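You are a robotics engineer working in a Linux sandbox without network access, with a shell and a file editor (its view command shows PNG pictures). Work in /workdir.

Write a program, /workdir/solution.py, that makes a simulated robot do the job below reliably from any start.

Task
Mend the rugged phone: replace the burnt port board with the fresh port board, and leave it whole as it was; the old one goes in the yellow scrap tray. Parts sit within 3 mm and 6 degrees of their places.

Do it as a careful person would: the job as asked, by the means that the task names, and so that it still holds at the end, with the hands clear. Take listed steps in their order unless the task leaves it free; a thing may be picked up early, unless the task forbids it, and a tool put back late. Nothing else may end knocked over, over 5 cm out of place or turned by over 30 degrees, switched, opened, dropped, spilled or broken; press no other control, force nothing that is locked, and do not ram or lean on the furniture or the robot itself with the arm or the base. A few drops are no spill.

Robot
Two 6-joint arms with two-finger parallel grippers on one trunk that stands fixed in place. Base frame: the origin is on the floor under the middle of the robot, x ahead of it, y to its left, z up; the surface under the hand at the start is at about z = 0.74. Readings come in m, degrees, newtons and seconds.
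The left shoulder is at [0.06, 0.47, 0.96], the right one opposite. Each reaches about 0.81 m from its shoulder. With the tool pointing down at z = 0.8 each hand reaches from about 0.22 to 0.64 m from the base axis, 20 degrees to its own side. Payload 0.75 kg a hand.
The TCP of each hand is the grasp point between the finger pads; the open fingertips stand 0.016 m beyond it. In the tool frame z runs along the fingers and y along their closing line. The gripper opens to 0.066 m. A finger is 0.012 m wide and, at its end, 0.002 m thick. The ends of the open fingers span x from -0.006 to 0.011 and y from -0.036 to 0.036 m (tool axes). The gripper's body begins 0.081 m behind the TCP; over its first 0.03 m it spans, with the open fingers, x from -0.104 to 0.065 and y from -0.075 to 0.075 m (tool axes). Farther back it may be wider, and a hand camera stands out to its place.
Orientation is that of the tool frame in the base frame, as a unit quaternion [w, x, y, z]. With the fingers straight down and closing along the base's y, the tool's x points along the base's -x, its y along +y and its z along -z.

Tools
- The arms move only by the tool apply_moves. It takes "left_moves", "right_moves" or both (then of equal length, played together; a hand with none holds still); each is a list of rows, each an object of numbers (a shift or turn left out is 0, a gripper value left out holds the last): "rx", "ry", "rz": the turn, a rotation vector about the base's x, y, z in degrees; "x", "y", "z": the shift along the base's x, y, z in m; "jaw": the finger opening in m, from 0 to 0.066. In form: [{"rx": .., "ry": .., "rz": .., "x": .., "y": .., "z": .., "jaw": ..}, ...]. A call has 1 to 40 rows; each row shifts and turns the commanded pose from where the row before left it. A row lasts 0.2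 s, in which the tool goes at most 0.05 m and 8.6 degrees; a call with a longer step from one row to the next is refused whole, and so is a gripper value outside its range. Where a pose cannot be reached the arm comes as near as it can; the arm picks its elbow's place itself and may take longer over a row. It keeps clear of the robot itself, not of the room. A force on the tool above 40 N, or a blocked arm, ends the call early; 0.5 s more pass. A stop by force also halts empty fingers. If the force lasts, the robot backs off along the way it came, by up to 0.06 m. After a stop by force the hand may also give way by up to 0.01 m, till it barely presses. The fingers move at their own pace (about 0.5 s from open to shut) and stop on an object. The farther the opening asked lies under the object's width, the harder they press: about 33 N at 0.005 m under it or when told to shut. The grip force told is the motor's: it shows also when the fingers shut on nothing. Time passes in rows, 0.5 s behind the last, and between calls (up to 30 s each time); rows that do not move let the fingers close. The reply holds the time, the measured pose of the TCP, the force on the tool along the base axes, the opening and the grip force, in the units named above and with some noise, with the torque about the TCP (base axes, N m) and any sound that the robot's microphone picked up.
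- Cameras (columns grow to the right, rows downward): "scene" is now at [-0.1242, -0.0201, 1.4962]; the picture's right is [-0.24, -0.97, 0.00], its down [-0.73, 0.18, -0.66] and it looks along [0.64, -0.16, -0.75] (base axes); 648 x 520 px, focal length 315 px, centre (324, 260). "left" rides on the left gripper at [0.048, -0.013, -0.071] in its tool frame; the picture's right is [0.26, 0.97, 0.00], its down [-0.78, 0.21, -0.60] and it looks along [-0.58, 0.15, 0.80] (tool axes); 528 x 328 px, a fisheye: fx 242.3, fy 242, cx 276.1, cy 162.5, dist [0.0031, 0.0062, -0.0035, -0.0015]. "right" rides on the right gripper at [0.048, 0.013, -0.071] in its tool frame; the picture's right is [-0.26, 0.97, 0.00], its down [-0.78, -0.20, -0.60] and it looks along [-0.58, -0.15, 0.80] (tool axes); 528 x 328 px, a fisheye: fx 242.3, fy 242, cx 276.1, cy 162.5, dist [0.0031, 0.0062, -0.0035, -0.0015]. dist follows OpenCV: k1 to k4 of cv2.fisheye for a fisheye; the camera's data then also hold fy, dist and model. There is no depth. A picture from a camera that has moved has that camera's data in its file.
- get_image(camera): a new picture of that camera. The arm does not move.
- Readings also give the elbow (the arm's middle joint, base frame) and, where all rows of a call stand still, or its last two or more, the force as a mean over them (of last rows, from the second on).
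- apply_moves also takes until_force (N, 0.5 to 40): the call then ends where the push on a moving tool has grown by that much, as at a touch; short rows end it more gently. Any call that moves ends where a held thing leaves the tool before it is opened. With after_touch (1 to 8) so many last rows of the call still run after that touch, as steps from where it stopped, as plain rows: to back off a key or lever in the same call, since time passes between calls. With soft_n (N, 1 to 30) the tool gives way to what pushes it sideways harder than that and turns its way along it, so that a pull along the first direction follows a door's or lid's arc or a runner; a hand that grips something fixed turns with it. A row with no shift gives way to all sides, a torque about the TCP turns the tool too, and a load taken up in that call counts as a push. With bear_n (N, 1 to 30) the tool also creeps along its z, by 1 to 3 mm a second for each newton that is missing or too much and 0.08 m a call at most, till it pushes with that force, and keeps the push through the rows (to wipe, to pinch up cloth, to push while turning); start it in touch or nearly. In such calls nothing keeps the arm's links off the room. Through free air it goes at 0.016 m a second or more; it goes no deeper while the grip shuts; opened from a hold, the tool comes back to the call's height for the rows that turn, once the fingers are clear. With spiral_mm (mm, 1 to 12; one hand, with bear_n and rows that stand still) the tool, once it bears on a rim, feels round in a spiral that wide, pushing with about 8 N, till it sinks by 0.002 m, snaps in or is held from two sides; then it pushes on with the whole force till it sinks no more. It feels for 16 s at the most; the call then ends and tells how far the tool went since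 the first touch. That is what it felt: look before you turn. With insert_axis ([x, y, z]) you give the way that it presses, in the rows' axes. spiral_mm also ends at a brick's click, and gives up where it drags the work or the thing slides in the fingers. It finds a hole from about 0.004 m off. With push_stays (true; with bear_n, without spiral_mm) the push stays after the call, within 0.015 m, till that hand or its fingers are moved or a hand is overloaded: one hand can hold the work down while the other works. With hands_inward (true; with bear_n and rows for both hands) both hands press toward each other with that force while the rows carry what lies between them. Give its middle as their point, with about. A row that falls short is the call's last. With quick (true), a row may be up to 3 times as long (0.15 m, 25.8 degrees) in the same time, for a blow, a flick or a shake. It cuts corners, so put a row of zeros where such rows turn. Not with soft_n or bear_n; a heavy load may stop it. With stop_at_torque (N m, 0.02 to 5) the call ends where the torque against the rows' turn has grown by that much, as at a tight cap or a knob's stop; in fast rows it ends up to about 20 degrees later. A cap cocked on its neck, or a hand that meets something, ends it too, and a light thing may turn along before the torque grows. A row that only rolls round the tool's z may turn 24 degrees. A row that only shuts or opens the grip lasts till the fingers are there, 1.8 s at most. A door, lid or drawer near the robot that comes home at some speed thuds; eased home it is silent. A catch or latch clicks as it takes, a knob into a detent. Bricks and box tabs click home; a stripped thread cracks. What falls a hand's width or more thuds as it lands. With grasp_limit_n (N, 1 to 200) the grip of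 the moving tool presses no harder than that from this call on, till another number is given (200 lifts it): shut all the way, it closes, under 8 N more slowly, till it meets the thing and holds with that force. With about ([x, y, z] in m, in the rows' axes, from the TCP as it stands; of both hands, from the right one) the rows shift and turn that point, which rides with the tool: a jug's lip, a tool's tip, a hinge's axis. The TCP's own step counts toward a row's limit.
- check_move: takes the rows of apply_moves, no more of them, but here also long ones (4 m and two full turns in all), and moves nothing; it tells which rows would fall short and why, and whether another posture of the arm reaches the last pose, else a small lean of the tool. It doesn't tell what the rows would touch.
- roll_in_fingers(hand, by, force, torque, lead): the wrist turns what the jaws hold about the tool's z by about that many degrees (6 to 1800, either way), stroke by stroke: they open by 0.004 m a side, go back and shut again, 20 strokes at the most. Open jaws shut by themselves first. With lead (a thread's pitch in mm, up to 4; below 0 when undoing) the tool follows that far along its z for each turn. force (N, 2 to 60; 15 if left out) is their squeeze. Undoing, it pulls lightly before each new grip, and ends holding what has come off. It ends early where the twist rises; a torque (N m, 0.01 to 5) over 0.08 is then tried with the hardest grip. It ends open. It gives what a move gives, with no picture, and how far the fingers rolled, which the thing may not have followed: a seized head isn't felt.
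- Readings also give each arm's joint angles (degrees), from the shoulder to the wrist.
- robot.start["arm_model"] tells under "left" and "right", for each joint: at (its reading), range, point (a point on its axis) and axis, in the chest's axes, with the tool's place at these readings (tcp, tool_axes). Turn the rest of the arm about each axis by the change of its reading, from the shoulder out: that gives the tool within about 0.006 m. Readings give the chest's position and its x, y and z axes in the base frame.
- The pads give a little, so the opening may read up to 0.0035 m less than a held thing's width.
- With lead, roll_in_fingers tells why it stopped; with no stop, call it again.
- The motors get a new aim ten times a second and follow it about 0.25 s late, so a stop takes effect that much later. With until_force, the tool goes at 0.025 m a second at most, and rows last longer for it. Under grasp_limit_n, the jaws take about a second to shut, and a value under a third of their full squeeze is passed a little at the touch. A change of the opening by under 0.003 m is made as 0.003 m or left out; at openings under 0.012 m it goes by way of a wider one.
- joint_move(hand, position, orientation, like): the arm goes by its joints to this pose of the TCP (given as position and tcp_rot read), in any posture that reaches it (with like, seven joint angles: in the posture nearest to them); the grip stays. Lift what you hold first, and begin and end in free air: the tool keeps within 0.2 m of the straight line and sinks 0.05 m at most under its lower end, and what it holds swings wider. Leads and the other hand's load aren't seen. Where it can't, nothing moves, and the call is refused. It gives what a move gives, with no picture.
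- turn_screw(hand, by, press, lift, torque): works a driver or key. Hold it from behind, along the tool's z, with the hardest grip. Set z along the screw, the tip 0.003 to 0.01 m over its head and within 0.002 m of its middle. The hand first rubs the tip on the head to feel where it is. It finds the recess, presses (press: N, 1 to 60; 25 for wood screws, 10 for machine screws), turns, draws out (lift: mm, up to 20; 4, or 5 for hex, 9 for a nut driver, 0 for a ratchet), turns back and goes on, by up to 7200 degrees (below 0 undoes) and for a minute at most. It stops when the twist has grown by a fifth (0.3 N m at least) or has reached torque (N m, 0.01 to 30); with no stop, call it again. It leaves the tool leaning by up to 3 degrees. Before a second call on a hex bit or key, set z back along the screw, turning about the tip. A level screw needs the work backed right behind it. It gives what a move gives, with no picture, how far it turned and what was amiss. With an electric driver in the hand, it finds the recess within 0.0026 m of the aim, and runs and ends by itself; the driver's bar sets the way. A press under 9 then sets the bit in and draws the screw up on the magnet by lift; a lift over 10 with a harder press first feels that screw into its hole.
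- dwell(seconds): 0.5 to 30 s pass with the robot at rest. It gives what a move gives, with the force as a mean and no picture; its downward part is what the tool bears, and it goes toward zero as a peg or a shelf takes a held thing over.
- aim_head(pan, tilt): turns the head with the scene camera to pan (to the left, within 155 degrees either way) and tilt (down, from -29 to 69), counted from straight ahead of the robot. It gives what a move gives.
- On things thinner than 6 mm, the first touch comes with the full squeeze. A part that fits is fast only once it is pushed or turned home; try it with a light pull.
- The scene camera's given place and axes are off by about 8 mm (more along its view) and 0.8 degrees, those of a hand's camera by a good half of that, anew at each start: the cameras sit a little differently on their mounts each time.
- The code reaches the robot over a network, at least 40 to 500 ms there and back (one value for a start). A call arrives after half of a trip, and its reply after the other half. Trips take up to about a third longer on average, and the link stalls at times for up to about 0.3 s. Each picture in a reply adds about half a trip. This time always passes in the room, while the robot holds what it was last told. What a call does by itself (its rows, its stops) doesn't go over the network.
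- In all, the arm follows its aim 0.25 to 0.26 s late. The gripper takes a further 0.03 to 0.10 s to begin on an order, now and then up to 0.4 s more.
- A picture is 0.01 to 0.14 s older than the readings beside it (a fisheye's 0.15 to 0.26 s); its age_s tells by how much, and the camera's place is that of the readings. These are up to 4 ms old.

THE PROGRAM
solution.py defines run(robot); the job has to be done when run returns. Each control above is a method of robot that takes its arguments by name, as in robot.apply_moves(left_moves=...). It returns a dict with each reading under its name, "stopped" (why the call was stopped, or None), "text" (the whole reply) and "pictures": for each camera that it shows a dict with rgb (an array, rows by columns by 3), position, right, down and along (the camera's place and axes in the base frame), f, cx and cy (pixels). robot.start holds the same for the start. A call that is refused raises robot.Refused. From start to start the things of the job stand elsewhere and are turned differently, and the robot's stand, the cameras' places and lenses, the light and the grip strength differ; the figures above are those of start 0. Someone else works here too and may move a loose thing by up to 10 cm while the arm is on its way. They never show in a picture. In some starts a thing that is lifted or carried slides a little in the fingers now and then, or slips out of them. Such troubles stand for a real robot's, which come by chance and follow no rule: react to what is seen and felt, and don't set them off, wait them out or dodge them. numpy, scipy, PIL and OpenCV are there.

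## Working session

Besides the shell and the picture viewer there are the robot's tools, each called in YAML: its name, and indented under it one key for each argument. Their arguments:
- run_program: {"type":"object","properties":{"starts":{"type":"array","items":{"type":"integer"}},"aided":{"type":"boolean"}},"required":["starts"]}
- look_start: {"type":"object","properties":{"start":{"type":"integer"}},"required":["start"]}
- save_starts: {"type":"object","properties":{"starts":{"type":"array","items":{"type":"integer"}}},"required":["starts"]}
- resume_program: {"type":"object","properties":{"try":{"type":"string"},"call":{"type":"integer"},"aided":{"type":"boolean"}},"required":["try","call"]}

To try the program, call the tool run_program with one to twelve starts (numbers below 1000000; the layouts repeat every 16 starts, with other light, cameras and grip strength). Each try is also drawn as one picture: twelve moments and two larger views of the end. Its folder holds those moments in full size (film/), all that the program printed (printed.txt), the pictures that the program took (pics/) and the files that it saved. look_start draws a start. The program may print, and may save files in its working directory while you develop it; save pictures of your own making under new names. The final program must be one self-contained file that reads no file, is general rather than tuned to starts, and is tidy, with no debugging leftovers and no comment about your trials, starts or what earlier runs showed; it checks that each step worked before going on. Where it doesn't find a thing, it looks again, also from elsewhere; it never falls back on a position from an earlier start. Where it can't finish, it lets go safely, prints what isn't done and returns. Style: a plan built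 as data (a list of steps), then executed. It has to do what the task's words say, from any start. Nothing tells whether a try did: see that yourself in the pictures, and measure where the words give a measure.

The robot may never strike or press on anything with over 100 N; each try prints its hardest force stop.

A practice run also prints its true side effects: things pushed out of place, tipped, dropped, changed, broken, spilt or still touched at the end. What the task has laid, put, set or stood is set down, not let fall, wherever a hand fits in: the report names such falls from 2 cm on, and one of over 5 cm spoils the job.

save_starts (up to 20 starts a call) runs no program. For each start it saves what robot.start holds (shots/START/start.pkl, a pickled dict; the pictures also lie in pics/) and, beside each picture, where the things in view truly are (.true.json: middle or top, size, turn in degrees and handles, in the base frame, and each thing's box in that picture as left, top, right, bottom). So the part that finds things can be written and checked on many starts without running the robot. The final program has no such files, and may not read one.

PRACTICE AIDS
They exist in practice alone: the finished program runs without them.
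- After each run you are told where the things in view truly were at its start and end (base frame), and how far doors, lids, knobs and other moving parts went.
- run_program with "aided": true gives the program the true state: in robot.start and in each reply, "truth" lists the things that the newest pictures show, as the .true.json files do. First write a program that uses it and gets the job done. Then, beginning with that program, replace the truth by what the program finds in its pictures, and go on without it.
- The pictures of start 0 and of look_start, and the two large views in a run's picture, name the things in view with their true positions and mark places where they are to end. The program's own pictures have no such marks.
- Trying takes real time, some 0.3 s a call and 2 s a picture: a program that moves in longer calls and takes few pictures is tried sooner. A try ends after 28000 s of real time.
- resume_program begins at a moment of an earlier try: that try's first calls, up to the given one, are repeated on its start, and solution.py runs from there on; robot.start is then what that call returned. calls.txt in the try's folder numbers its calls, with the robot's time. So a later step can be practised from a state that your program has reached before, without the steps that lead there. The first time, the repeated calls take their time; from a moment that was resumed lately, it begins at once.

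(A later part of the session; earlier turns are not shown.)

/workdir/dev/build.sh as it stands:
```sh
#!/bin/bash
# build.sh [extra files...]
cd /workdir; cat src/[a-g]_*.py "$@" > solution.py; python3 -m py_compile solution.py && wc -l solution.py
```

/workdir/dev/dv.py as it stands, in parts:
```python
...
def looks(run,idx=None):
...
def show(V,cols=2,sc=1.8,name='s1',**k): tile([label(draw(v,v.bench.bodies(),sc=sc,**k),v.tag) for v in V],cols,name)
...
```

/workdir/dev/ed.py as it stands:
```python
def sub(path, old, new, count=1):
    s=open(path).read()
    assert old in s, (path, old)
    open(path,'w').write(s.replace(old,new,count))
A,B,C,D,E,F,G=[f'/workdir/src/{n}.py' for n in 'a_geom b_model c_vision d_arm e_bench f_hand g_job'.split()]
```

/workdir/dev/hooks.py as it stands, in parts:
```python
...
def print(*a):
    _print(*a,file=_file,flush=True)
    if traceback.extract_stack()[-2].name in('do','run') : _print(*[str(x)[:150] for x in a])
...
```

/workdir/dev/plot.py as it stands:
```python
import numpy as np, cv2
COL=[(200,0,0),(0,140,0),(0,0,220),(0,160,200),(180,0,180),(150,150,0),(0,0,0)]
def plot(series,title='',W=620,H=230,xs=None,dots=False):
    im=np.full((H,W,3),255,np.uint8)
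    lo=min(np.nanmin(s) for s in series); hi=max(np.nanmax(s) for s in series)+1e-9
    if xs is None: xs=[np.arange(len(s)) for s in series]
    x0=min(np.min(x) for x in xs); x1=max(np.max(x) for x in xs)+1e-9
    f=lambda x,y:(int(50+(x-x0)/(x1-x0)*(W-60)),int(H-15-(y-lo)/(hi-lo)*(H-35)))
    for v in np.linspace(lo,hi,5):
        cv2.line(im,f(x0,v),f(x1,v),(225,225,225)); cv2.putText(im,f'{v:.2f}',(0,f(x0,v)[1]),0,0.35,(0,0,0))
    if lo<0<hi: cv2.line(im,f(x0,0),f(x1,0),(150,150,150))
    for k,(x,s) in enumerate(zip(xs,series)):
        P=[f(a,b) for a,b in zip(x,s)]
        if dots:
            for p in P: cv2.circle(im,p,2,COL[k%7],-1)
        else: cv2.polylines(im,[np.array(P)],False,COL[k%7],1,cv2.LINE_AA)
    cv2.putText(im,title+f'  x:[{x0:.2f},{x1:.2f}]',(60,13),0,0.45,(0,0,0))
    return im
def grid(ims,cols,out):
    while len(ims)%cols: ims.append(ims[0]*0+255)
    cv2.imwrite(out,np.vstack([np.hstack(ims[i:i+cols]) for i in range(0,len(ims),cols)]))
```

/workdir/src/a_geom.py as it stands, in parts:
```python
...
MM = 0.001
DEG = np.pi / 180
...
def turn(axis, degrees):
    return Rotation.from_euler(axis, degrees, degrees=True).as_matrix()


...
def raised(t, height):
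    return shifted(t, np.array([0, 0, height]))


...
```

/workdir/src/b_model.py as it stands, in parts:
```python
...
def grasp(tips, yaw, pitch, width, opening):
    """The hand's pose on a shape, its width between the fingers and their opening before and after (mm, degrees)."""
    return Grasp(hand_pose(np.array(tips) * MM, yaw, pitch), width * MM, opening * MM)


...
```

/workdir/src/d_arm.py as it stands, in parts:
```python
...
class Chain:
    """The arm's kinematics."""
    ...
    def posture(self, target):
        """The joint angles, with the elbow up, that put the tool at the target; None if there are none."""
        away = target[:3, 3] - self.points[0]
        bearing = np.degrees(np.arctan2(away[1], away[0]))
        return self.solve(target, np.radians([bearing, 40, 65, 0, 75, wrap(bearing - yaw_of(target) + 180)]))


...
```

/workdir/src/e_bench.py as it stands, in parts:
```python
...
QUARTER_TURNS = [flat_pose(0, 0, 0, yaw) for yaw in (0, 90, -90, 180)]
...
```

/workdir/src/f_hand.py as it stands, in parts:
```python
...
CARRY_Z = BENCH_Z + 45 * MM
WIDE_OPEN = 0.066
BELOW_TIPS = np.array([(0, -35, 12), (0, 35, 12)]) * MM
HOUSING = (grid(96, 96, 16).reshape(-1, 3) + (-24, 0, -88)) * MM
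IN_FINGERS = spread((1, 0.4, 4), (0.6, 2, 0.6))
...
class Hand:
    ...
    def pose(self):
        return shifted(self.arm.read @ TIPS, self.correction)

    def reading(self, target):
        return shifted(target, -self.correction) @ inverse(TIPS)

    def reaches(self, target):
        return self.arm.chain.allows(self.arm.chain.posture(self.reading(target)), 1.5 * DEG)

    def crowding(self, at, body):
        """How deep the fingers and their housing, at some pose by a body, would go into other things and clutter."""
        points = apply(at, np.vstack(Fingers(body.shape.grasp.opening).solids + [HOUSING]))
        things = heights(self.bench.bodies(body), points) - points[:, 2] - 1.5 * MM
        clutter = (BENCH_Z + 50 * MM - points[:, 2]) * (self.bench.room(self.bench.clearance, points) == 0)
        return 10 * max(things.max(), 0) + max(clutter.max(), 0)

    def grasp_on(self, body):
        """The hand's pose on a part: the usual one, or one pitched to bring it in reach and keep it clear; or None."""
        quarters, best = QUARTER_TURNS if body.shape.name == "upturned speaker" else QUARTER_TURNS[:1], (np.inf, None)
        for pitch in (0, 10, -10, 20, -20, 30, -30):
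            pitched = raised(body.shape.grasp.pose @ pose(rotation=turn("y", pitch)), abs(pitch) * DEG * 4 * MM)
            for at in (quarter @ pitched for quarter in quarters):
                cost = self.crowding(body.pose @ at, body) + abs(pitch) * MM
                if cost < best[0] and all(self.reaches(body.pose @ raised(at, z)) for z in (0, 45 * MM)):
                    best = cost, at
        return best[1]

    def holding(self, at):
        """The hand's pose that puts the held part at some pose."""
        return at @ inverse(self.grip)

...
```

```bash
cd /workdir && grep -v "refit " runs/053_start2/log.txt | tail -42 | cut -c1-210 | head -24; cat > /tmp/v.py <<'E'
exec(open('/workdir/dev/dv.py').read())
V=looks('053_start2',[-12,-11,-10,-9]); show(V,sc=1.4)
E
python3 /tmp/v.py; grep -v "refit " runs/053_start11/log.txt | grep -n "FORM\|TUMBLE\|RELEASE\|turn_over" | cut -c1-190 | sed -n 7,36p
```

```text
  303 #216 L65 lower tips [-83.9  43.6   3.3] dc [ 0.2  0.3  0.1  0.1  0.1 -0. ] spea:1.00/169 hold:0.99/138 phon:0.82/262 cove:0.98/104 batt:0.99/108 burn:0.88/40 tray:0.85/85 boar:1.00/47 fres:0.94/18
         held [0.3 0.1 4.3] at [-84.2  43.5  -1.1  -0.2   0.2  -0.3] w 0.0189 [([0.416, -0.092, 0.753], 0.0, 1)]
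  305 #218 L66 lower tips [-84.   45.1  -3.1] dc [ 0.1  0.   0.  -0.1 -0.1  0. ] spea:1.00/169 hold:0.98/99 phon:0.79/262 cove:0.98/97 batt:0.97/93 burn:0.86/37 tray:0.96/83 boar:0.98/49 fres:0.83/24
         held [0.3 0.1 4.3] at [-84.4  45.   -7.4   0.2  -0.2   0.2] w 0.0189 [([0.416, -0.091, 0.746], 0.0, 0)]
         RELEASE speaker [ 0.    0.    2.59  0.21 -0.23  0.  ]
  309 #221 L67 set_down tips [-84.   44.9  47.8] dc [ 0.1 -0.3  0.2 -0.1 -0.1 -0.1] hold:0.99/296 phon:0.90/347 cove:1.00/231 batt:0.93/183 burn:0.78/64 tray:0.82/92 boar:1.00/32 spea:1.00/93
== TUMBLE
  313 #224 L68 pick_up tips [-84.2  42.7  46.4] dc [-1.  -0.4 -1.6  2.3  0.1 -0.3] hold:0.99/130 phon:0.93/348 cove:0.99/94 batt:0.99/206 burn:0.91/64 tray:0.93/140 boar:1.00/77 fres:0.92/60 spea:1.00/81
  316 #226 L69 pick_up tips [-85.6  43.    2.8] dc [ 0.4 -0.3 -0.2  0.   0.1 -0. ] hold:0.74/68 phon:0.86/235 cove:0.98/85 batt:0.96/174 burn:0.91/67 tray:0.70/104 boar:1.00/59 fres:1.00/23 spea:1.00/91
         settle H1.4,2.0,0.3,-0.5 H-0.0,0.1,2.1,-0.0 -> [-0.3  1.1  1.1  0.1  0.1 -0. ] wind 1.0
  319 #229 L70 pick_up tips [-83.8  44.1   2. ] dc [-0.1  0.   0.   0.  -0.  -0. ] hold:0.77/70 phon:0.82/239 cove:0.99/86 batt:0.96/167 burn:0.91/69 tray:0.73/101 boar:0.98/56 fres:0.94/17 spea:1.00/91
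  321 #231 L71 pick_up tips [-83.2  45.9  -0. ] dc [-0.1 -0.  -0.1  0.   0.  -0. ] hold:0.78/72 phon:0.87/227 cove:0.99/87 batt:0.93/154 burn:0.96/70 tray:0.74/105 boar:1.00/55 fres:0.85/13 spea:1.00/91
         settle H-0.8,-0.8,-4.0,-0.0 H-0.1,0.7,3.2,-0.0 H0.2,-0.7,2.3,0.2 -> [-0.1  0.1  0.7  0.1  0.  -0. ] wind 1.9
         settle H-0.4,-0.2,-1.4,0.1 H-0.8,-0.5,-2.1,0.1 H-0.8,-1.1,-2.0,0.0 -> [-0.9 -0.1  0.5  0.   0.2  0.1] wind 1.1
  333 #241 L72 hold tips [-83.2  45.3  -6.5] dc [ 0.1 -0.2 -0.2 -0.  -0.   0. ] hold:0.36/66 phon:0.85/164 cove:1.00/91 batt:0.91/135 burn:0.90/42 tray:0.72/98 boar:1.00/52 spea:1.00/67
  336 #243 L73 pick_up tips [-84.5  44.    2.6] dc [ 0.1  0.2  0.3  0.  -0.  -0. ] spea:1.00/143 hold:0.60/63 phon:0.83/213 cove:0.99/88 batt:0.95/173 burn:0.91/46 tray:0.69/103 boar:1.00/56 fres:1.00/17
         held [0.8 0.  3.5] at [-85.4  43.9  -0.9  -0.4   0.2  -0.7] w 0.0189 [([0.415, -0.092, 0.753], 0.0, 0)]
  346 #248 L74 tumble tips [-177.7 -140.1   29.4] dc [-9.3  2.3  7.2 -2.3  1.3  0.1] spea:0.98/143 hold:0.93/118 phon:0.45/537 cove:1.00/78 batt:0.75/148 burn:0.16/73 tray:0.09/98
         held [0.8 0.  3.5] at [-174.9 -140.9   27.4  -10.8  -67.4  -11.2] w 0.0189 [([0.331, -0.268, 0.776], -6.0, 69)]
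         RELEASE speaker [ -7.75  -0.95  37.35 -19.98 -65.18   1.18]
== take the speaker out (t=352, call 252)
  357 #255 L75 find tips [-250.  -137.   106.6] dc [ 9.2 -4.1 -5.5  0.9 -1.2  0.7] hold:0.90/233 phon:0.93/476 cove:0.99/340 batt:0.93/206 tray:0.98/153 boar:1.00/78 fres:0.75/59
      locate upturned speaker [ 331.1 -334.4  740.    -0.     0.    -5.5]
  364 #258 L76 examine tips [-181.7 -200.3   43.3] dc [ 0.4  1.3 -0.7 -0.5  0.4  0.1] cove:1.00/276 batt:0.94/90 tray:0.51/51
116:         RELEASE speaker [ 0.    0.    0.04 -0.36  0.17  0.  ]
118:== TUMBLE
128:         RELEASE speaker [  4.6   -7.09  35.92  -1.28 -71.43   0.04]
134:      FORM upturned speaker -21 [([0.383, -0.131, 0.744], -22.0, 180)]
145:  361 #228 L70 turn_over tips [-83.9  31.2  48.5] dc [ 1.  -1.1  0.4 -0.2 -0.4  0.1] spea:0.93/42 hold:1.00/256 phon:0.81/149 cove:0.99/108 tray:0.94/90
147:  364 #230 L71 turn_over tips [-82.7  32.3  50.7] dc [ 0.1 -1.7 -0.5 -0.3  0.2 -0.2] spea:0.90/42 hold:1.00/313 phon:0.77/447 cove:0.99/73 burn:0.79/24 tray:0.92/76
149:  367 #232 L72 turn_over tips [-84.6  32.1  47.2] dc [ 0.5 -1.4 -0.5 -0.4  0.2 -0.2] spea:0.90/42 hold:0.99/305 phon:0.78/771 cove:0.98/63 batt:0.89/66 burn:0.79/102 tray:1.00/71
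155:         RELEASE speaker [  4.65   0.35   9.44  52.98 -52.61 -78.39]
160:      FORM upturned speaker 91 [([0.425, -0.104, 0.744], -90.0, 180)]
171:  433 #268 L84 turn_over tips [-82.4  31.2  46.9] dc [ 0.6  1.8  1.2  0.5 -0.5  0.3] spea:0.93/30 hold:1.00/257 phon:0.81/152 cove:0.95/104 tray:0.96/89
173:  436 #270 L85 turn_over tips [-84.4  32.   48.3] dc [-0.1 -1.6 -0.8 -0.3  0.3 -0.1] spea:0.93/30 hold:1.00/310 phon:0.76/406 cove:0.99/78 burn:0.80/15 tray:0.94/77
175:  440 #272 L86 turn_over tips [-83.9  30.5  46.2] dc [ 0.5 -1.6 -0.3 -0.4  0.1 -0.2] spea:0.93/30 hold:0.99/305 phon:0.77/780 cove:0.98/62 batt:0.93/61 burn:0.77/90 tray:1.00/71
181:         RELEASE speaker [  3.98  -0.74   9.84  60.32 -60.74 -74.18]
186:      FORM speaker on edge 0 [([0.413, -0.105, 0.75], 89.0, 90)]
196:  494 #306 L98 turn_over tips [-86.5  31.   48.8] dc [-0.3 -0.7 -0.4 -0.1  0.   0.1] spea:0.73/26 hold:0.99/275 phon:0.81/137 cove:0.97/119 tray:0.95/93
198:  497 #308 L99 turn_over tips [-84.2  30.8  48.7] dc [ 0.2 -1.6 -0.6 -0.3  0.2 -0.1] spea:0.70/27 hold:1.00/312 phon:0.74/435 cove:0.97/78 burn:0.69/16 tray:0.94/78
200:  500 #310 L100 turn_over tips [-84.1  30.6  46.2] dc [ 0.5 -1.4 -0.4 -0.3  0.2 -0.2] spea:0.70/27 hold:0.99/305 phon:0.80/789 cove:0.98/62 batt:0.93/61 burn:0.76/89 tray:1.00/71
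206:         RELEASE speaker [ 10.69  -3.5    2.55  -0.33 -46.65  -0.81]
211:      FORM speaker on edge 7 [([0.398, -0.135, 0.744], 89.0, 0)]
217:      FORM speaker 89 [([0.398, -0.135, 0.744], 89.0, 0)]
233:         RELEASE speaker [ 0.    0.    1.08 -0.09 -0.48 -0.  ]
235:== TUMBLE
252:         RELEASE speaker [ 0.    0.   13.68  8.69  0.37  0.01]
259:      FORM speaker 5 [([0.412, -0.066, 0.757], 5.0, 0)]
276:         RELEASE speaker [ 0.    0.    0.7   0.05 -0.17  0.  ]
278:== TUMBLE
290:         RELEASE speaker [  2.9   -7.74  30.94 -18.13 -63.38   0.22]
296:      FORM speaker 19 [([0.422, -0.142, 0.744], 19.0, 0)]
312:         RELEASE speaker [ 0.    0.   -0.01  0.14 -0.1   0.  ]
314:== TUMBLE
```

View /workdir/pics/s1.png

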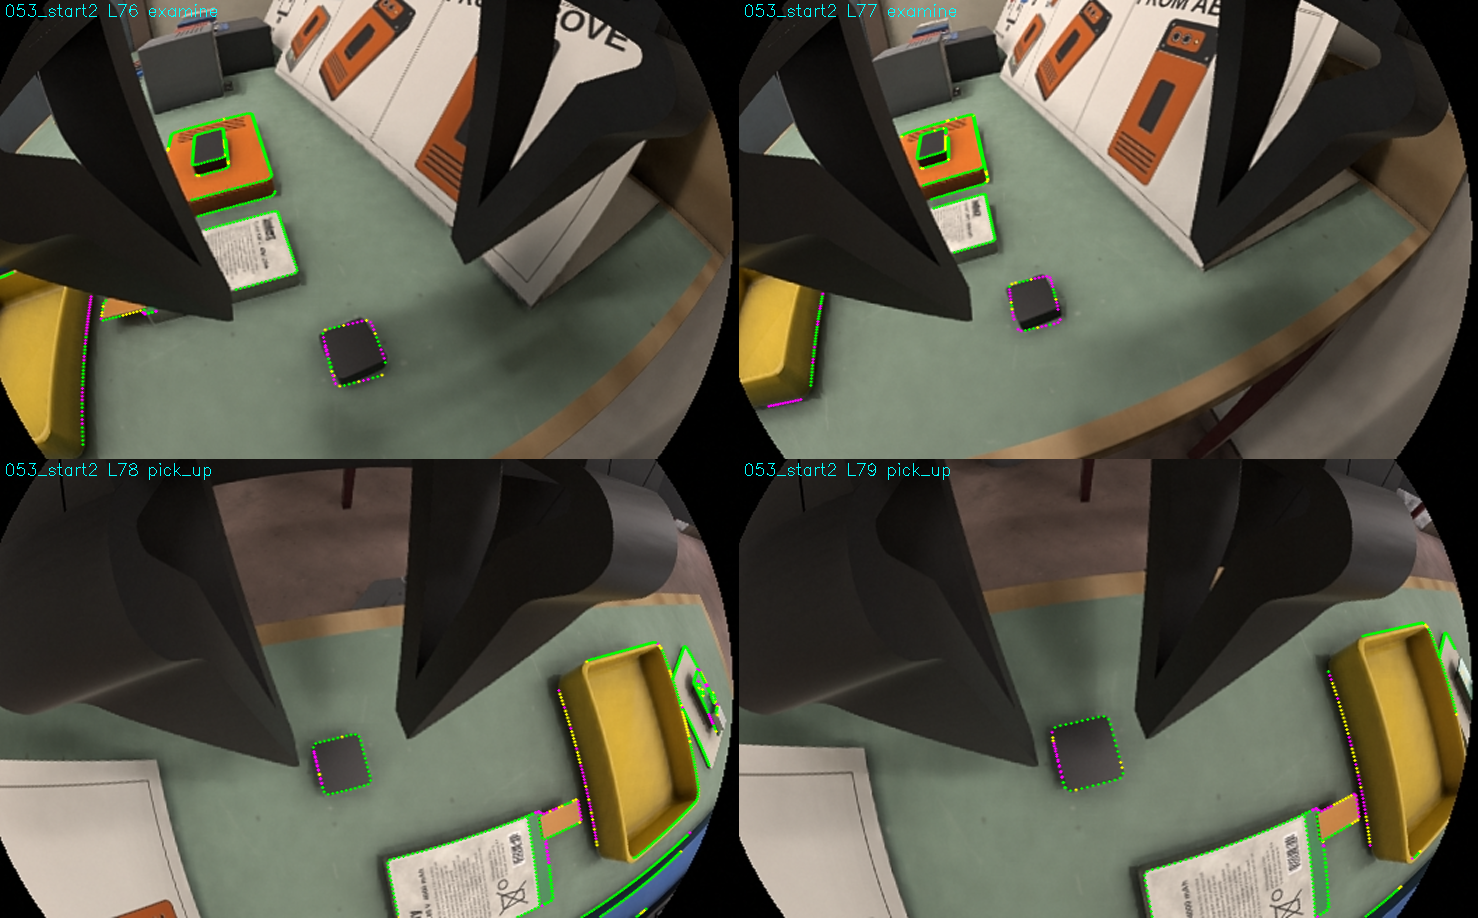

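```bash
cd /workdir && grep -v "refit " runs/053_start2/log.txt | tail -19 | cut -c1-210; tail -12 runs/053_start2/calls.txt | cut -c1-300; cat > /tmp/v.py <<'E'
exec(open('/workdir/dev/dv.py').read())
D=pickle.load(open('/workdir/runs/053_start2/looks.pkl','rb'))
start=pickle.load(open('/workdir/shots/0/start.pkl','rb')); ch=Chain(dict(start,arm_model=D['model']))
print(np.degrees(ch.range).T)
for L in D['looks'][-10:]: print(L['tag'],np.degrees(ch.posture(L['read'])).round(1),(L['read'][:3,3]/MM).round())
E
python3 /tmp/v.py
```

```text
  364 #258 L76 examine tips [-181.7 -200.3   43.3] dc [ 0.4  1.3 -0.7 -0.5  0.4  0.1] cove:1.00/276 batt:0.94/90 tray:0.51/51
  367 #261 L77 examine tips [-218.3 -215.9   47.1] dc [ 0.6  0.1 -0.6 -0.1 -0.1  0.1] cove:1.00/309 batt:1.00/54 tray:0.81/47
      FORM upturned speaker 0 [([0.323, -0.336, 0.744], 5.0, 180)]
         refit_askew speaker 1.00/0 [-178.3 -200.8  -10.     0.     0.     2.7] [([0.323, -0.336, 0.744], 5.0, 180)]
  376 #264 L78 pick_up tips [-181.1 -201.8   46.6] dc [-1.7  1.7  1.4 -0.5  0.2 -0.2] hold:0.99/108 batt:0.81/169 tray:0.98/181 boar:0.94/88 fres:0.85/78 spea:0.78/51
  378 #266 L79 pick_up tips [-179.4 -202.8   18.6] dc [ 0.   0.7  0.2  0.1  0.  -0.1] hold:1.00/18 batt:0.87/157 tray:0.93/121 boar:1.00/29 spea:0.71/52
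take the speaker out: something holds the hand back
  387 #274 L80 pick_up tips [-177.4 -201.7   46. ] dc [ 0.  -0.6 -0.3 -0.2 -0.1  0.1] hold:1.00/136 phon:0.91/23 batt:0.81/180 tray:0.98/181 boar:0.84/99 fres:0.74/86 spea:0.77/53
  389 #276 L81 pick_up tips [-178.8 -201.7   17.6] dc [ 0.1  0.7  0.5  0.2 -0.  -0.1] hold:1.00/20 batt:0.86/161 tray:0.91/120 boar:0.96/27 spea:0.74/53
take the speaker out: something holds the hand back
  396 #283 L82 pick_up tips [-182.4 -204.    43.9] dc [-0.2 -0.7 -0.4 -0.2  0.   0.1] hold:1.00/100 batt:0.82/171 tray:0.97/181 boar:0.86/84 fres:0.67/60 spea:0.75/52
  397 #285 L83 pick_up tips [-187.2 -204.2   18.4] dc [-0.   0.6  0.2  0.1  0.1 -0.1] batt:0.88/146 tray:0.90/109 boar:1.00/23 spea:0.73/52
take the speaker out: something holds the hand back
  404 #292 L84 pick_up tips [-181.4 -207.2   41.5] dc [-0.1 -0.5 -0.3 -0.1  0.   0. ] hold:0.99/90 batt:0.83/174 tray:0.94/167 boar:0.82/77 fres:0.67/48 spea:0.87/53
  405 #294 L85 pick_up tips [-187.2 -202.8   17.9] dc [-0.   0.4  0.3  0.1  0.  -0. ] batt:0.86/140 tray:0.92/106 boar:1.00/20 spea:0.75/52
take the speaker out: something holds the hand back
  412 #301 L86 pick_up tips [-178.4 -204.5   43.9] dc [ 0.2 -0.5 -0.3 -0.2 -0.1 -0. ] hold:1.00/119 phon:0.85/13 batt:0.81/180 tray:0.93/181 boar:0.85/85 fres:0.70/63 spea:0.87/53
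  414 #303 L87 pick_up tips [-188.2 -202.7   18.4] dc [-0.1  0.5  0.4  0.2  0.1 -0. ] batt:0.88/137 tray:0.89/107 boar:0.95/21 spea:0.73/52
take the speaker out: something holds the hand back
291 405.4 s apply_moves
292 405.5 s get_image
293 406.6 s apply_moves
294 407.4 s apply_moves
295 409.6 s apply_moves
296 411.3 s apply_moves
297 412.3 s apply_moves
298 412.4 s get_image
299 413.9 s apply_moves
300 414.0 s get_image
301 415.0 s apply_moves
302 415.8 s apply_moves
[[-175. -104.   28. -175. -105. -175.]
 [ 175.   66.  178.  175.  126.  175.]]
pick_up [  36.5    2.5  147.6  -43.1   17.1 -100.2] [ 309. -336.  810.]
pick_up [ 35.9   9.5 148.4 -69.2  12.2 -73.9] [ 310. -337.  782.]
pick_up [ 35.6   3.  147.7 -47.8  15.9 -96.6] [ 314. -337.  809.]
pick_up [ 35.7  10.  148.  -69.9  12.4 -73.5] [ 313. -338.  780.]
pick_up [ 35.9   3.  147.9 -45.4  16.6 -98.3] [ 309. -339.  807.]
pick_up [ 35.9   8.9 148.7 -61.6  12.7 -80.9] [ 305. -340.  782.]
pick_up [ 35.3   3.6 147.8 -45.8  16.6 -98.4] [ 311. -342.  805.]
pick_up [ 35.8   9.1 148.2 -58.   12.7 -85.4] [ 305. -339.  781.]
pick_up [ 35.5   3.4 147.9 -49.6  16.  -95. ] [ 314. -340.  807.]
pick_up [ 35.5   8.8 148.7 -60.1  12.  -84. ] [ 305. -339.  782.]
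```

View /workdir/runs/053_start2/film.png

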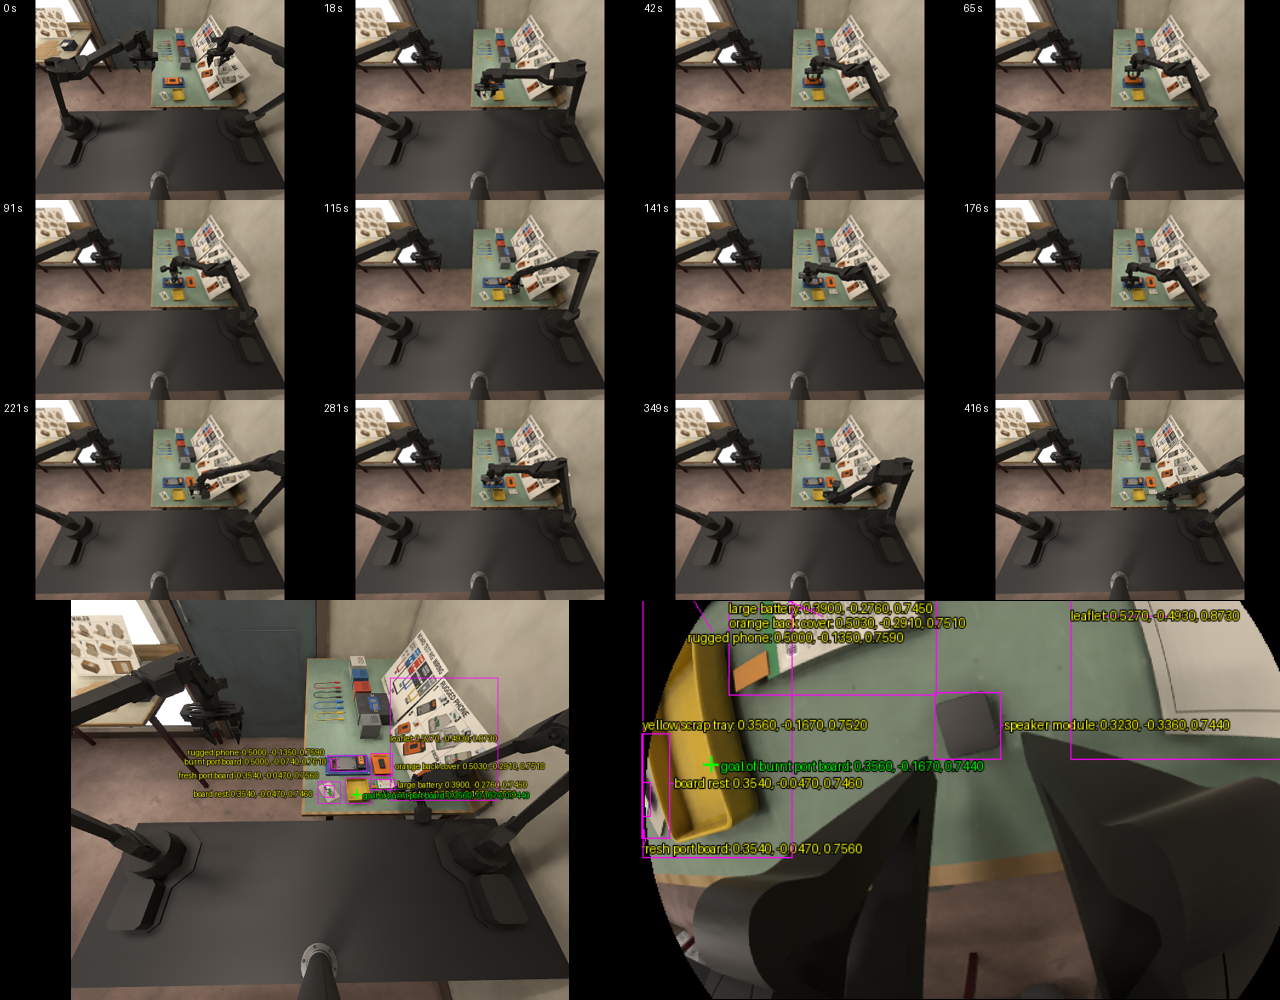

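```bash
cd /workdir && cat > /tmp/v.py <<'E'
exec(open('/workdir/dev/dv.py').read())
import collections
start=pickle.load(open('/workdir/shots/0/start.pkl','rb')); W=collections.defaultdict(list)
for p in sorted(glob.glob('/workdir/runs/0[45]*/looks.pkl')):
    run=p.split('/')[-2]
    if int(run[:3])<46: continue
    D=pickle.load(open(p,'rb')); ch=Chain(dict(start,arm_model=D['model']))
    for i,L in enumerate(D['looks']):
        q=ch.posture(L['read'])
        if q is not None: W[(int(run[:3])>=52,L['tag'])].append((round(np.degrees(q[4])),round(np.degrees(q[2])),run,i))
for k,v in sorted(W.items()): v.sort(); print(k,len(v),v[0],[x[0] for x in v[:8]],v[-1][0],'elbow max',max(x[1] for x in v))
E
python3 /tmp/v.py; python3 -c "
import pickle,glob,numpy as np
print(sorted(round(pickle.load(open(p,'rb'))['right_joint angles'][5]) for p in glob.glob('/workdir/shots/*/start.pkl')))"
```

```text
(False, 'close_up') 36 (66, 66, '048_start13', 167) [66, 67, 67, 68, 71, 71, 71, 71] 83 elbow max 66
(False, 'examine') 354 (28, 127, '047_start8', 55) [28, 32, 36, 37, 37, 37, 37, 38] 89 elbow max 127
(False, 'find') 127 (51, 121, '047_start8', 53) [51, 53, 53, 54, 54, 55, 55, 56] 88 elbow max 123
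(False, 'hold') 248 (31, 109, '046_start5', 72) [31, 34, 35, 35, 36, 37, 38, 38] 89 elbow max 115
(False, 'lay_aside') 90 (29, 87, '048_start13', 19) [29, 39, 41, 41, 43, 44, 44, 45] 87 elbow max 112
(False, 'put_in') 259 (49, 71, '049_start61', 52) [49, 49, 50, 50, 50, 51, 51, 51] 83 elbow max 76
(False, 'scrap') 40 (27, 124, '048_start9', 81) [27, 27, 27, 28, 29, 29, 30, 30] 61 elbow max 126
(False, 'set_down') 303 (20, 127, '048_start13', 70) [20, 21, 21, 22, 23, 24, 24, 24] 87 elbow max 127
(False, 'survey') 29 (76, 90, '049_start61', 0) [76, 76, 78, 78, 78, 78, 78, 78] 81 elbow max 93
(False, 'take') 1295 (31, 109, '046_start5', 71) [31, 32, 33, 33, 34, 35, 35, 35] 98 elbow max 115
(True, 'examine') 102 (25, 148, '053_start2', 77) [25, 27, 29, 33, 37, 37, 38, 38] 72 elbow max 148
(True, 'find') 47 (47, 133, '052_start2', 41) [47, 48, 48, 61, 61, 61, 61, 61] 78 elbow max 134
(True, 'hold') 73 (14, 101, '052_start7', 57) [14, 20, 32, 33, 33, 34, 37, 37] 86 elbow max 127
(True, 'lay_aside') 34 (44, 113, '053_start2', 20) [44, 45, 51, 51, 51, 51, 51, 51] 86 elbow max 113
(True, 'lower') 100 (37, 114, '053_start2', 22) [37, 38, 39, 39, 39, 41, 41, 41] 81 elbow max 114
(True, 'pick_up') 385 (12, 148, '053_start2', 79) [12, 12, 12, 13, 13, 15, 16, 16] 91 elbow max 149
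(True, 'put_in') 11 (58, 61, '052_start2', 207) [58, 58, 59, 60, 60, 62, 62, 64] 66 elbow max 61
(True, 'set_down') 34 (46, 113, '053_start2', 23) [46, 47, 51, 52, 52, 52, 52, 52] 86 elbow max 113
(True, 'survey') 5 (78, 84, '053_start11', 0) [78, 78, 79, 80, 80] 80 elbow max 84
(True, 'tumble') 19 (-10, 107, '052_start7', 195) [-10, 2, 21, 25, 27, 27, 29, 30] 78 elbow max 135
(True, 'turn_over') 26 (40, 96, '053_start11', 85) [40, 41, 41, 41, 42, 43, 43, 43] 55 elbow max 103
[78, 80, 81, 82, 82, 83, 84, 88, 88, 88, 88, 88, 89, 91, 94, 95]
```

```bash
cd /workdir && cat > /tmp/e.py <<'E'
exec(open('/workdir/dev/ed.py').read())
s=open(F).read(); i=s.index('    def grasp_on(self, body):'); j=s.index('    def holding(self, at):')
s=s[:i]+'''    def grasp_on(self, body):
        """The hand's pose on a part; or None. It is pitched if the usual one is out of reach, crowded or awkward."""
        quarters, grasps = QUARTER_TURNS if body.shape.name == "upturned speaker" else QUARTER_TURNS[:1], []
        for pitch in (0, 10, -10, 20, -20, 30, -30):
            pitched = raised(body.shape.grasp.pose @ pose(rotation=turn("y", pitch)), abs(pitch) * DEG * 4 * MM)
            for at in (quarter @ pitched for quarter in quarters):
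                if all(self.reaches(body.pose @ raised(at, z)) for z in (0, 45 * MM)):
                    bend = self.arm.chain.posture(self.reading(body.pose @ at))[4]
                    awkward = abs(pitch) + 3 * max(WRIST_BEND - bend, 0) / DEG
                    grasps.append((awkward + self.crowding(body.pose @ at, body) / MM, at))
        return min(grasps, key=lambda entry: entry[0])[1] if grasps else None

'''+s[j:]
s=s.replace('WIDE_OPEN = 0.066\n','WIDE_OPEN = 0.066\nWRIST_BEND = 28 * DEG\n')
open(F,'w').write(s)
E
python3 /tmp/e.py; python3 dev/t_grasp.py 40 2>&1 | tail -50 | cut -c1-150; grep -v "refit " runs/053_start11/log.txt | sed -n '135,156p;161,182p' | cut -c1-170 | grep -v "settle"
```

```text
046_start5 72 burnt board dev 10 usual cost 73 now 50 reach True [ 371. -182.  744.] 1 tilt 0 0.05s
048_start12 111 speaker dev 20 usual cost 33 now 19 reach False [469.  28. 740.] 48 tilt 0 0.04s
048_start13 17 cover dev 30 usual cost 0 now 0 reach False [ 564. -194.  755.] 10 tilt 23 0.04s
048_start8 17 cover dev 20 usual cost 0 now 0 reach False [ 552. -179.  755.] 2 tilt 23 0.04s
048_start9 75 burnt board dev 10 usual cost 0 now 0 reach False [486. -62. 759.] -4 tilt 14 0.04s
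049_start55 82 cover dev 10 usual cost 0 now 0 reach False [ 604. -262.  740.] -30 tilt 0 0.04s
052_start2 80 upturned speaker dev 90 usual cost 32 now 0 reach False [294.  -7. 740.] 46 tilt 0 0.20s
052_start2 144 upturned speaker dev 90 usual cost 32 now 6 reach False [309.  24. 740.] 2 tilt 0 0.19s
052_start7 57 upturned speaker dev 90 usual cost 32 now 0 reach False [404. -53. 740.] 60 tilt 0 0.19s
052_start7 69 upturned speaker dev 90 usual cost 32 now 0 reach False [423. -51. 740.] 3 tilt 0 0.19s
052_start7 156 upturned speaker dev 180 usual cost 34 now 6 reach False [451.  15. 740.] 30 tilt 0 0.17s
053_start11 68 upturned speaker dev 90 usual cost 113 now 0 reach True [ 381. -137.  740.] -21 tilt 0 0.22s
053_start11 82 upturned speaker dev 90 usual cost 0 now 0 reach False [ 423. -110.  740.] 90 tilt 0 0.22s
Counter({('speaker', 0): 110, ('cover', 0): 82, ('battery', 0): 70, ('fresh board', 0): 29, ('burnt board', 0): 24, ('speaker on edge', 0): 9, ('uptur
cover [0. 0. 0.]
battery [0. 0. 0.]
speaker [ 0.   0.  32.9]
burnt board [ 0.   0.  72.8]
fresh board [0. 0. 0.]
speaker on edge [0. 0. 0.]
upturned speaker [ 32.4  65.5 112.7]
         refit_askew speaker 1.00/0 [-116.8    3.6  -10.     0.    -0.   -21.2] [([0.383, -0.131, 0.744], -22.0, 180)]
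  335 #211 L64 pick_up tips [-117.9    6.4   42.5] dc [-0.7  2.6  0.2  0.4  0.3  0.1] hold:1.00/270 phon:0.80/522 cove:1.00/93 batt:0.98/203 tray:0.98/82 boar:1.00/97 fre
  338 #213 L65 pick_up tips [-117.7    4.7    2.8] dc [-0.2  0.1 -0.3 -0.  -0.  -0.1] hold:0.99/220 phon:0.81/483 cove:1.00/58 batt:0.94/77 tray:0.67/61 boar:1.00/93 fres
  338 #214 L66 pick_up tips [-117.5    5.     2.8] dc [ 0.2  0.3 -0.   0.1 -0.1  0. ] hold:0.99/222 phon:0.82/483 cove:0.98/59 batt:0.92/78 tray:0.61/61 boar:1.00/94 fres
  341 #216 L67 pick_up tips [-117.3    4.3   -4.6] dc [-0.3 -0.2  0.2 -0.1  0.   0. ] hold:0.99/173 phon:0.81/459 cove:1.00/53 batt:0.81/31 tray:0.46/57 boar:1.00/93 fres
  350 #223 L68 hold tips [-116.4    5.6   -4.5] dc [ 0.1  0.1  0.2  0.  -0.   0. ] hold:1.00/171 phon:0.83/473 cove:1.00/46 batt:0.73/37 tray:0.54/56 boar:1.00/102 fres:0
  353 #225 L69 pick_up tips [-115.6    6.2   10.4] dc [-0.  -0.1 -0.2 -0.1  0.  -0. ] spea:1.00/42 hold:0.99/239 phon:0.80/501 cove:1.00/57 batt:0.95/127 tray:0.69/62 boa
         held [0.1 1.9 5.5] at [-116.3    4.5    4.8    0.1   -0.1  -21.2] w 0.0209 [([0.384, -0.131, 0.759], -22.0, 180)]
  361 #228 L70 turn_over tips [-83.9  31.2  48.5] dc [ 1.  -1.1  0.4 -0.2 -0.4  0.1] spea:0.93/42 hold:1.00/256 phon:0.81/149 cove:0.99/108 tray:0.94/90
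         held [0.1 1.9 5.5] at [-82.5  31.4  42.8  26.1 -26.  -87.6] w 0.0209 [([0.415, -0.104, 0.796], -91.0, 147)]
  364 #230 L71 turn_over tips [-82.7  32.3  50.7] dc [ 0.1 -1.7 -0.5 -0.3  0.2 -0.2] spea:0.90/42 hold:1.00/313 phon:0.77/447 cove:0.99/73 burn:0.79/24 tray:0.92/76
         held [0.1 1.9 5.5] at [-79.6  32.4  45.8  39.4 -39.3 -84.6] w 0.0209 [([0.417, -0.103, 0.798], -91.0, 130)]
  367 #232 L72 turn_over tips [-84.6  32.1  47.2] dc [ 0.5 -1.4 -0.5 -0.4  0.2 -0.2] spea:0.90/42 hold:0.99/305 phon:0.78/771 cove:0.98/63 batt:0.89/66 burn:0.79/102 tray
         held [0.1 1.9 5.5] at [-80.2  32.1  43.3  52.3 -52.7 -78.7] w 0.0209 [([0.416, -0.104, 0.794], -90.0, 112)]
  370 #234 L73 lower tips [-84.6  31.1   9.3] dc [ 0.   0.1 -0.1 -0.1 -0.3 -0. ] spea:0.95/42 hold:0.91/181 phon:0.69/70 cove:0.87/123 tray:0.97/76 boar:1.00/38 fres:0.54
         held [0.1 1.9 5.5] at [-80.2  31.1   5.5  52.1 -53.6 -79.6] w 0.0209 [([0.415, -0.106, 0.757], -91.0, 112)]
  373 #236 L74 lower tips [-83.6  32.5   3.3] dc [-0.1 -0.   0.  -0.  -0.  -0.1] spea:0.76/42 hold:0.93/155 phon:0.81/79 cove:0.90/126 tray:0.96/75 boar:0.85/41 fres:0.70
         held [0.1 1.9 5.5] at [-79.1  32.5  -0.6  52.5 -53.4 -79.5] w 0.0209 [([0.416, -0.104, 0.751], -90.0, 112)]
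         RELEASE speaker [  4.65   0.35   9.44  52.98 -52.61 -78.39]
  382 #241 L75 find tips [-174.4   32.3  112.2] dc [-0.6  2.8  1.2  0.7  0.1  0.4] hold:0.99/399 phon:0.81/1040 cove:0.98/326 batt:0.92/203 burn:0.82/97 tray:0.94/215 boa
         refit_askew speaker 1.00/0 [-75.   30.9 -10.    0.   -0.   90.2] [([0.425, -0.104, 0.744], -90.0, 180)]
  402 #249 L78 pick_up tips [-78.3  29.6  43.2] dc [-0.8 -1.2 -1.3 -0.4  0.4 -0.2] hold:1.00/283 phon:0.86/545 cove:0.95/81 burn:0.97/66 tray:0.96/80 boar:1.00/125 fres:0
  404 #251 L79 pick_up tips [-75.9  31.4   5.6] dc [ 0.1 -0.   0.4 -0.   0.  -0.1] hold:0.95/257 phon:0.84/406 cove:0.98/84 burn:0.97/35 tray:0.67/33 boar:1.00/56 fres:1.
  411 #256 L80 pick_up tips [-76.6  30.5   3.2] dc [ 0.1  0.   0.1  0.  -0.  -0. ] hold:0.95/252 phon:0.83/377 cove:0.99/87 burn:0.91/34 tray:0.70/33 boar:1.00/55 fres:0.
  414 #258 L81 pick_up tips [-77.6  30.3  -3.9] dc [-0.3 -0.  -0.2 -0.1  0.1  0.1] hold:0.94/237 phon:0.85/312 cove:0.77/91 burn:0.81/27 tray:0.03/33 boar:1.00/49 fres:0.
  420 #263 L82 hold tips [-76.5  31.1  -5.6] dc [-0.   0.2  0.2  0.1  0.  -0.1] hold:0.95/235 phon:0.83/309 cove:0.86/91 burn:1.00/27 tray:0.06/31 boar:1.00/40 fres:0.84/
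  423 #265 L83 pick_up tips [-75.5  32.1   9.6] dc [ 0.1 -0.1  0.1  0.  -0.   0.1] spea:0.90/30 hold:0.94/263 phon:0.82/431 cove:0.98/87 burn:0.97/38 tray:0.91/34 boar:1.
         held [-0.1  1.6  4.4] at [-73.9  32.2   5.2   0.   -0.2  90.1] w 0.0209 [([0.426, -0.103, 0.76], -90.0, 180)]
  433 #268 L84 turn_over tips [-82.4  31.2  46.9] dc [ 0.6  1.8  1.2  0.5 -0.5  0.3] spea:0.93/30 hold:1.00/257 phon:0.81/152 cove:0.95/104 tray:0.96/89
         held [-0.1  1.6  4.4] at [-80.6  31.1  42.5  34.1 -33.7 -85.4] w 0.0209 [([0.416, -0.104, 0.795], 90.0, 137)]
  436 #270 L85 turn_over tips [-84.4  32.   48.3] dc [-0.1 -1.6 -0.8 -0.3  0.3 -0.1] spea:0.93/30 hold:1.00/310 phon:0.76/406 cove:0.99/78 burn:0.80/15 tray:0.94/77
         held [-0.1  1.6  4.4] at [-81.4  31.9  44.6  46.9 -47.2 -81.2] w 0.0209 [([0.414, -0.104, 0.796], 89.0, 120)]
  440 #272 L86 turn_over tips [-83.9  30.5  46.2] dc [ 0.5 -1.6 -0.3 -0.4  0.1 -0.2] spea:0.93/30 hold:0.99/305 phon:0.77/780 cove:0.98/62 batt:0.93/61 burn:0.77/90 tray:
         held [-0.1  1.6  4.4] at [-79.9  30.4  43.7  59.6 -60.6 -74.6] w 0.0209 [([0.415, -0.105, 0.794], 89.0, 102)]
  443 #274 L87 lower tips [-85.1  30.6   7.9] dc [-0.   0.1  0.1 -0.1 -0.3 -0.1] spea:0.93/30 hold:0.93/173 phon:0.65/60 cove:0.85/123 tray:0.88/76 boar:1.00/39 fres:0.53
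         held [-0.1  1.6  4.4] at [-81.1  30.4   5.4  60.1 -61.2 -74.6] w 0.0209 [([0.415, -0.105, 0.756], 89.0, 102)]
  445 #276 L88 lower tips [-84.4  31.    2.3] dc [-0.2  0.1  0.  -0.  -0.1  0. ] spea:0.90/30 hold:0.88/154 phon:0.85/73 cove:0.90/124 tray:0.97/75 boar:0.97/30 fres:0.55
         held [-0.1  1.6  4.4] at [-80.5  30.8  -0.2  60.  -61.3 -74.8] w 0.0209 [([0.415, -0.105, 0.751], 89.0, 102)]
         RELEASE speaker [  3.98  -0.74   9.84  60.32 -60.74 -74.18]
  454 #281 L89 find tips [-174.8   32.1  111.1] dc [-0.5  2.8  1.3  0.8  0.1  0.5] hold:0.99/396 phon:0.79/1040 cove:0.99/323 batt:0.97/203 burn:0.86/97 tray:0.96/195 boa
```

```bash
cd /workdir && dev/build.sh dev/hooks.py dev/tumble.py
```

```text
1714 solution.py
```

run_program:
  starts: [2,13,3]
  aided: true

```text
start 2: the program ran to its end; ended at 1191 s after 791 calls; force stops 0; side effects: none; picture: runs/054_start2/film.png
truly, at the start (base frame, m): fresh port board middle [0.354, -0.047, 0.756], turned -153.0 degrees; orange back cover middle [0.5, -0.116, 0.768], turned 180.0 degrees; yellow scrap tray top [0.357, -0.163, 0.744], turned -176.0 degrees; leaflet middle [0.527, -0.493, 0.873], turned -174.0 degrees; board rest middle [0.354, -0.047, 0.746], turned -153.0 degrees; yellow scrap tray middle [0.357, -0.163, 0.752], turned -176.0 degrees; rugged phone middle [0.5, -0.135, 0.759], turned 180.0 degrees
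truly, at the end (base frame, m): fresh port board middle [0.357, -0.041, 0.756], turned -155.0 degrees; speaker module middle [0.483, -0.073, 0.762], turned 0.0 degrees; large battery middle [0.39, -0.276, 0.745], turned 179.0 degrees; orange back cover middle [0.5, -0.291, 0.751], turned 90.0 degrees; burnt port board middle [0.5, -0.073, 0.761], turned -180.0 degrees; yellow scrap tray top [0.368, -0.16, 0.744], turned 172.0 degrees; rugged phone middle [0.5, -0.135, 0.759], turned -180.0 degrees; yellow scrap tray middle [0.368, -0.16, 0.752], turned 172.0 degrees; board rest middle [0.357, -0.04, 0.746], turned -154.0 degrees; yellow plug middle [0.822, -0.133, 0.745], turned -180.0 degrees; leaflet middle [0.527, -0.493, 0.873], turned -174.0 degrees; yellow lead middle [0.85, -0.042, 0.743]; yellow plug middle [0.878, -0.133, 0.745], turned 180.0 degrees
tilts [180, 180, 90, 0] ok True ([0.415, -0.09, 0.744], 0.0, 0) 226
tumble failed a pose is out of reach
tilts [] ok True ([0.414, -0.068, 0.744], 3.0, 0) 13
tilts [180, 180, 180, 180, 90, 0] ok True ([0.414, -0.092, 0.744], 180.0, 0) 383
tilts [0] ok True ([0.415, -0.085, 0.744], 180.0, 0) 60
tilts [90, 0, 0] ok True ([0.483, -0.073, 0.762], 0.0, 0) 145

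start 13: the program ran to its end; ended at 342 s after 241 calls; force stops 3, the hardest at 45 N; side effects: none; picture: runs/054_start13/film.png
truly, at the start (base frame, m): fresh port board middle [0.333, -0.074, 0.756], turned 155.0 degrees; orange back cover middle [0.5, -0.166, 0.768], turned 180.0 degrees; yellow scrap tray top [0.35, -0.255, 0.744], turned -180.0 degrees; board rest middle [0.333, -0.074, 0.746], turned 155.0 degrees; leaflet middle [0.501, -0.518, 0.873], turned 178.0 degrees; yellow scrap tray middle [0.35, -0.255, 0.752], turned -180.0 degrees; rugged phone middle [0.5, -0.185, 0.759], turned 180.0 degrees
truly, at the end (base frame, m): fresh port board middle [0.333, -0.074, 0.756], turned 155.0 degrees; speaker module middle [0.404, -0.061, 0.744], turned -137.0 degrees; large battery middle [0.379, -0.164, 0.745], turned 90.0 degrees; orange back cover middle [0.611, -0.289, 0.751], turned 180.0 degrees; burnt port board middle [0.499, -0.123, 0.761], turned -180.0 degrees; yellow scrap tray top [0.35, -0.255, 0.744], turned -180.0 degrees; board rest middle [0.333, -0.074, 0.746], turned 155.0 degrees; rugged phone middle [0.5, -0.185, 0.759], turned -180.0 degrees; yellow scrap tray middle [0.35, -0.255, 0.752], turned -180.0 degrees; yellow plug middle [0.822, -0.183, 0.745], turned -180.0 degrees; yellow lead middle [0.85, -0.092, 0.743]
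tilts [0] ok True ([0.416, -0.107, 0.744], -165.0, 0) 52
take the speaker out: a pose is out of reach
take the speaker out: something holds the hand back
take the speaker out: something holds the hand back
take the speaker out: the arm was stopped in row 14 (right hand): the force on the tool passed its limit at 45 N (the readings are from after the stop
take the speaker out: something holds the hand back
tilts [0] ok False ([0.405, -0.061, 0.744], -137.0, 0) 66

start 3: the program ran to its end; ended at 1080 s after 720 calls; force stops 0; side effects: none; picture: runs/054_start3/film.png
truly, at the start (base frame, m): fresh port board middle [0.418, -0.067, 0.756], turned 163.0 degrees; orange back cover middle [0.55, -0.166, 0.768], turned 180.0 degrees; yellow scrap tray top [0.4, -0.255, 0.744], turned -180.0 degrees; board rest middle [0.418, -0.067, 0.746], turned 163.0 degrees; yellow scrap tray middle [0.4, -0.255, 0.752], turned -180.0 degrees; rugged phone middle [0.55, -0.185, 0.759], turned 180.0 degrees; leaflet middle [0.571, -0.526, 0.873], turned -172.0 degrees
truly, at the end (base frame, m): fresh port board middle [0.418, -0.067, 0.756], turned 163.0 degrees; speaker module middle [0.533, -0.123, 0.763], turned 1.0 degrees; large battery middle [0.524, -0.335, 0.745], turned 104.0 degrees; orange back cover middle [0.421, -0.158, 0.751], turned 89.0 degrees; burnt port board middle [0.549, -0.123, 0.762], turned -179.0 degrees; yellow scrap tray top [0.401, -0.248, 0.744], turned -179.0 degrees; rugged phone middle [0.551, -0.185, 0.762], turned -179.0 degrees; board rest middle [0.418, -0.067, 0.746], turned 163.0 degrees; yellow scrap tray middle [0.401, -0.248, 0.752], turned -179.0 degrees; leaflet middle [0.57, -0.528, 0.873], turned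 -172.0 degrees; yellow plug middle [0.872, -0.183, 0.745], turned -180.0 degrees; yellow lead middle [0.9, -0.092, 0.743]; yellow plug middle [0.928, -0.183, 0.745], turned 180.0 degrees
tilts [0] ok True ([0.448, -0.328, 0.744], 179.0, 0) 49
tilts [180, 180, 90, 0] ok True ([0.448, -0.327, 0.744], 0.0, 0) 258
take the speaker out: the speaker isn't where it was
tilts [90, 180, 180, 90, 0] ok True ([0.446, -0.323, 0.744], 0.0, 0) 256
tumble failed a pose is out of reach
take the speaker out: the speaker isn't where it was
tilts [0] ok True ([0.447, -0.323, 0.744], 0.0, 0) 76
tilts [0, 2] ok True ([0.533, -0.123, 0.763], 1.0, 2) 65
```

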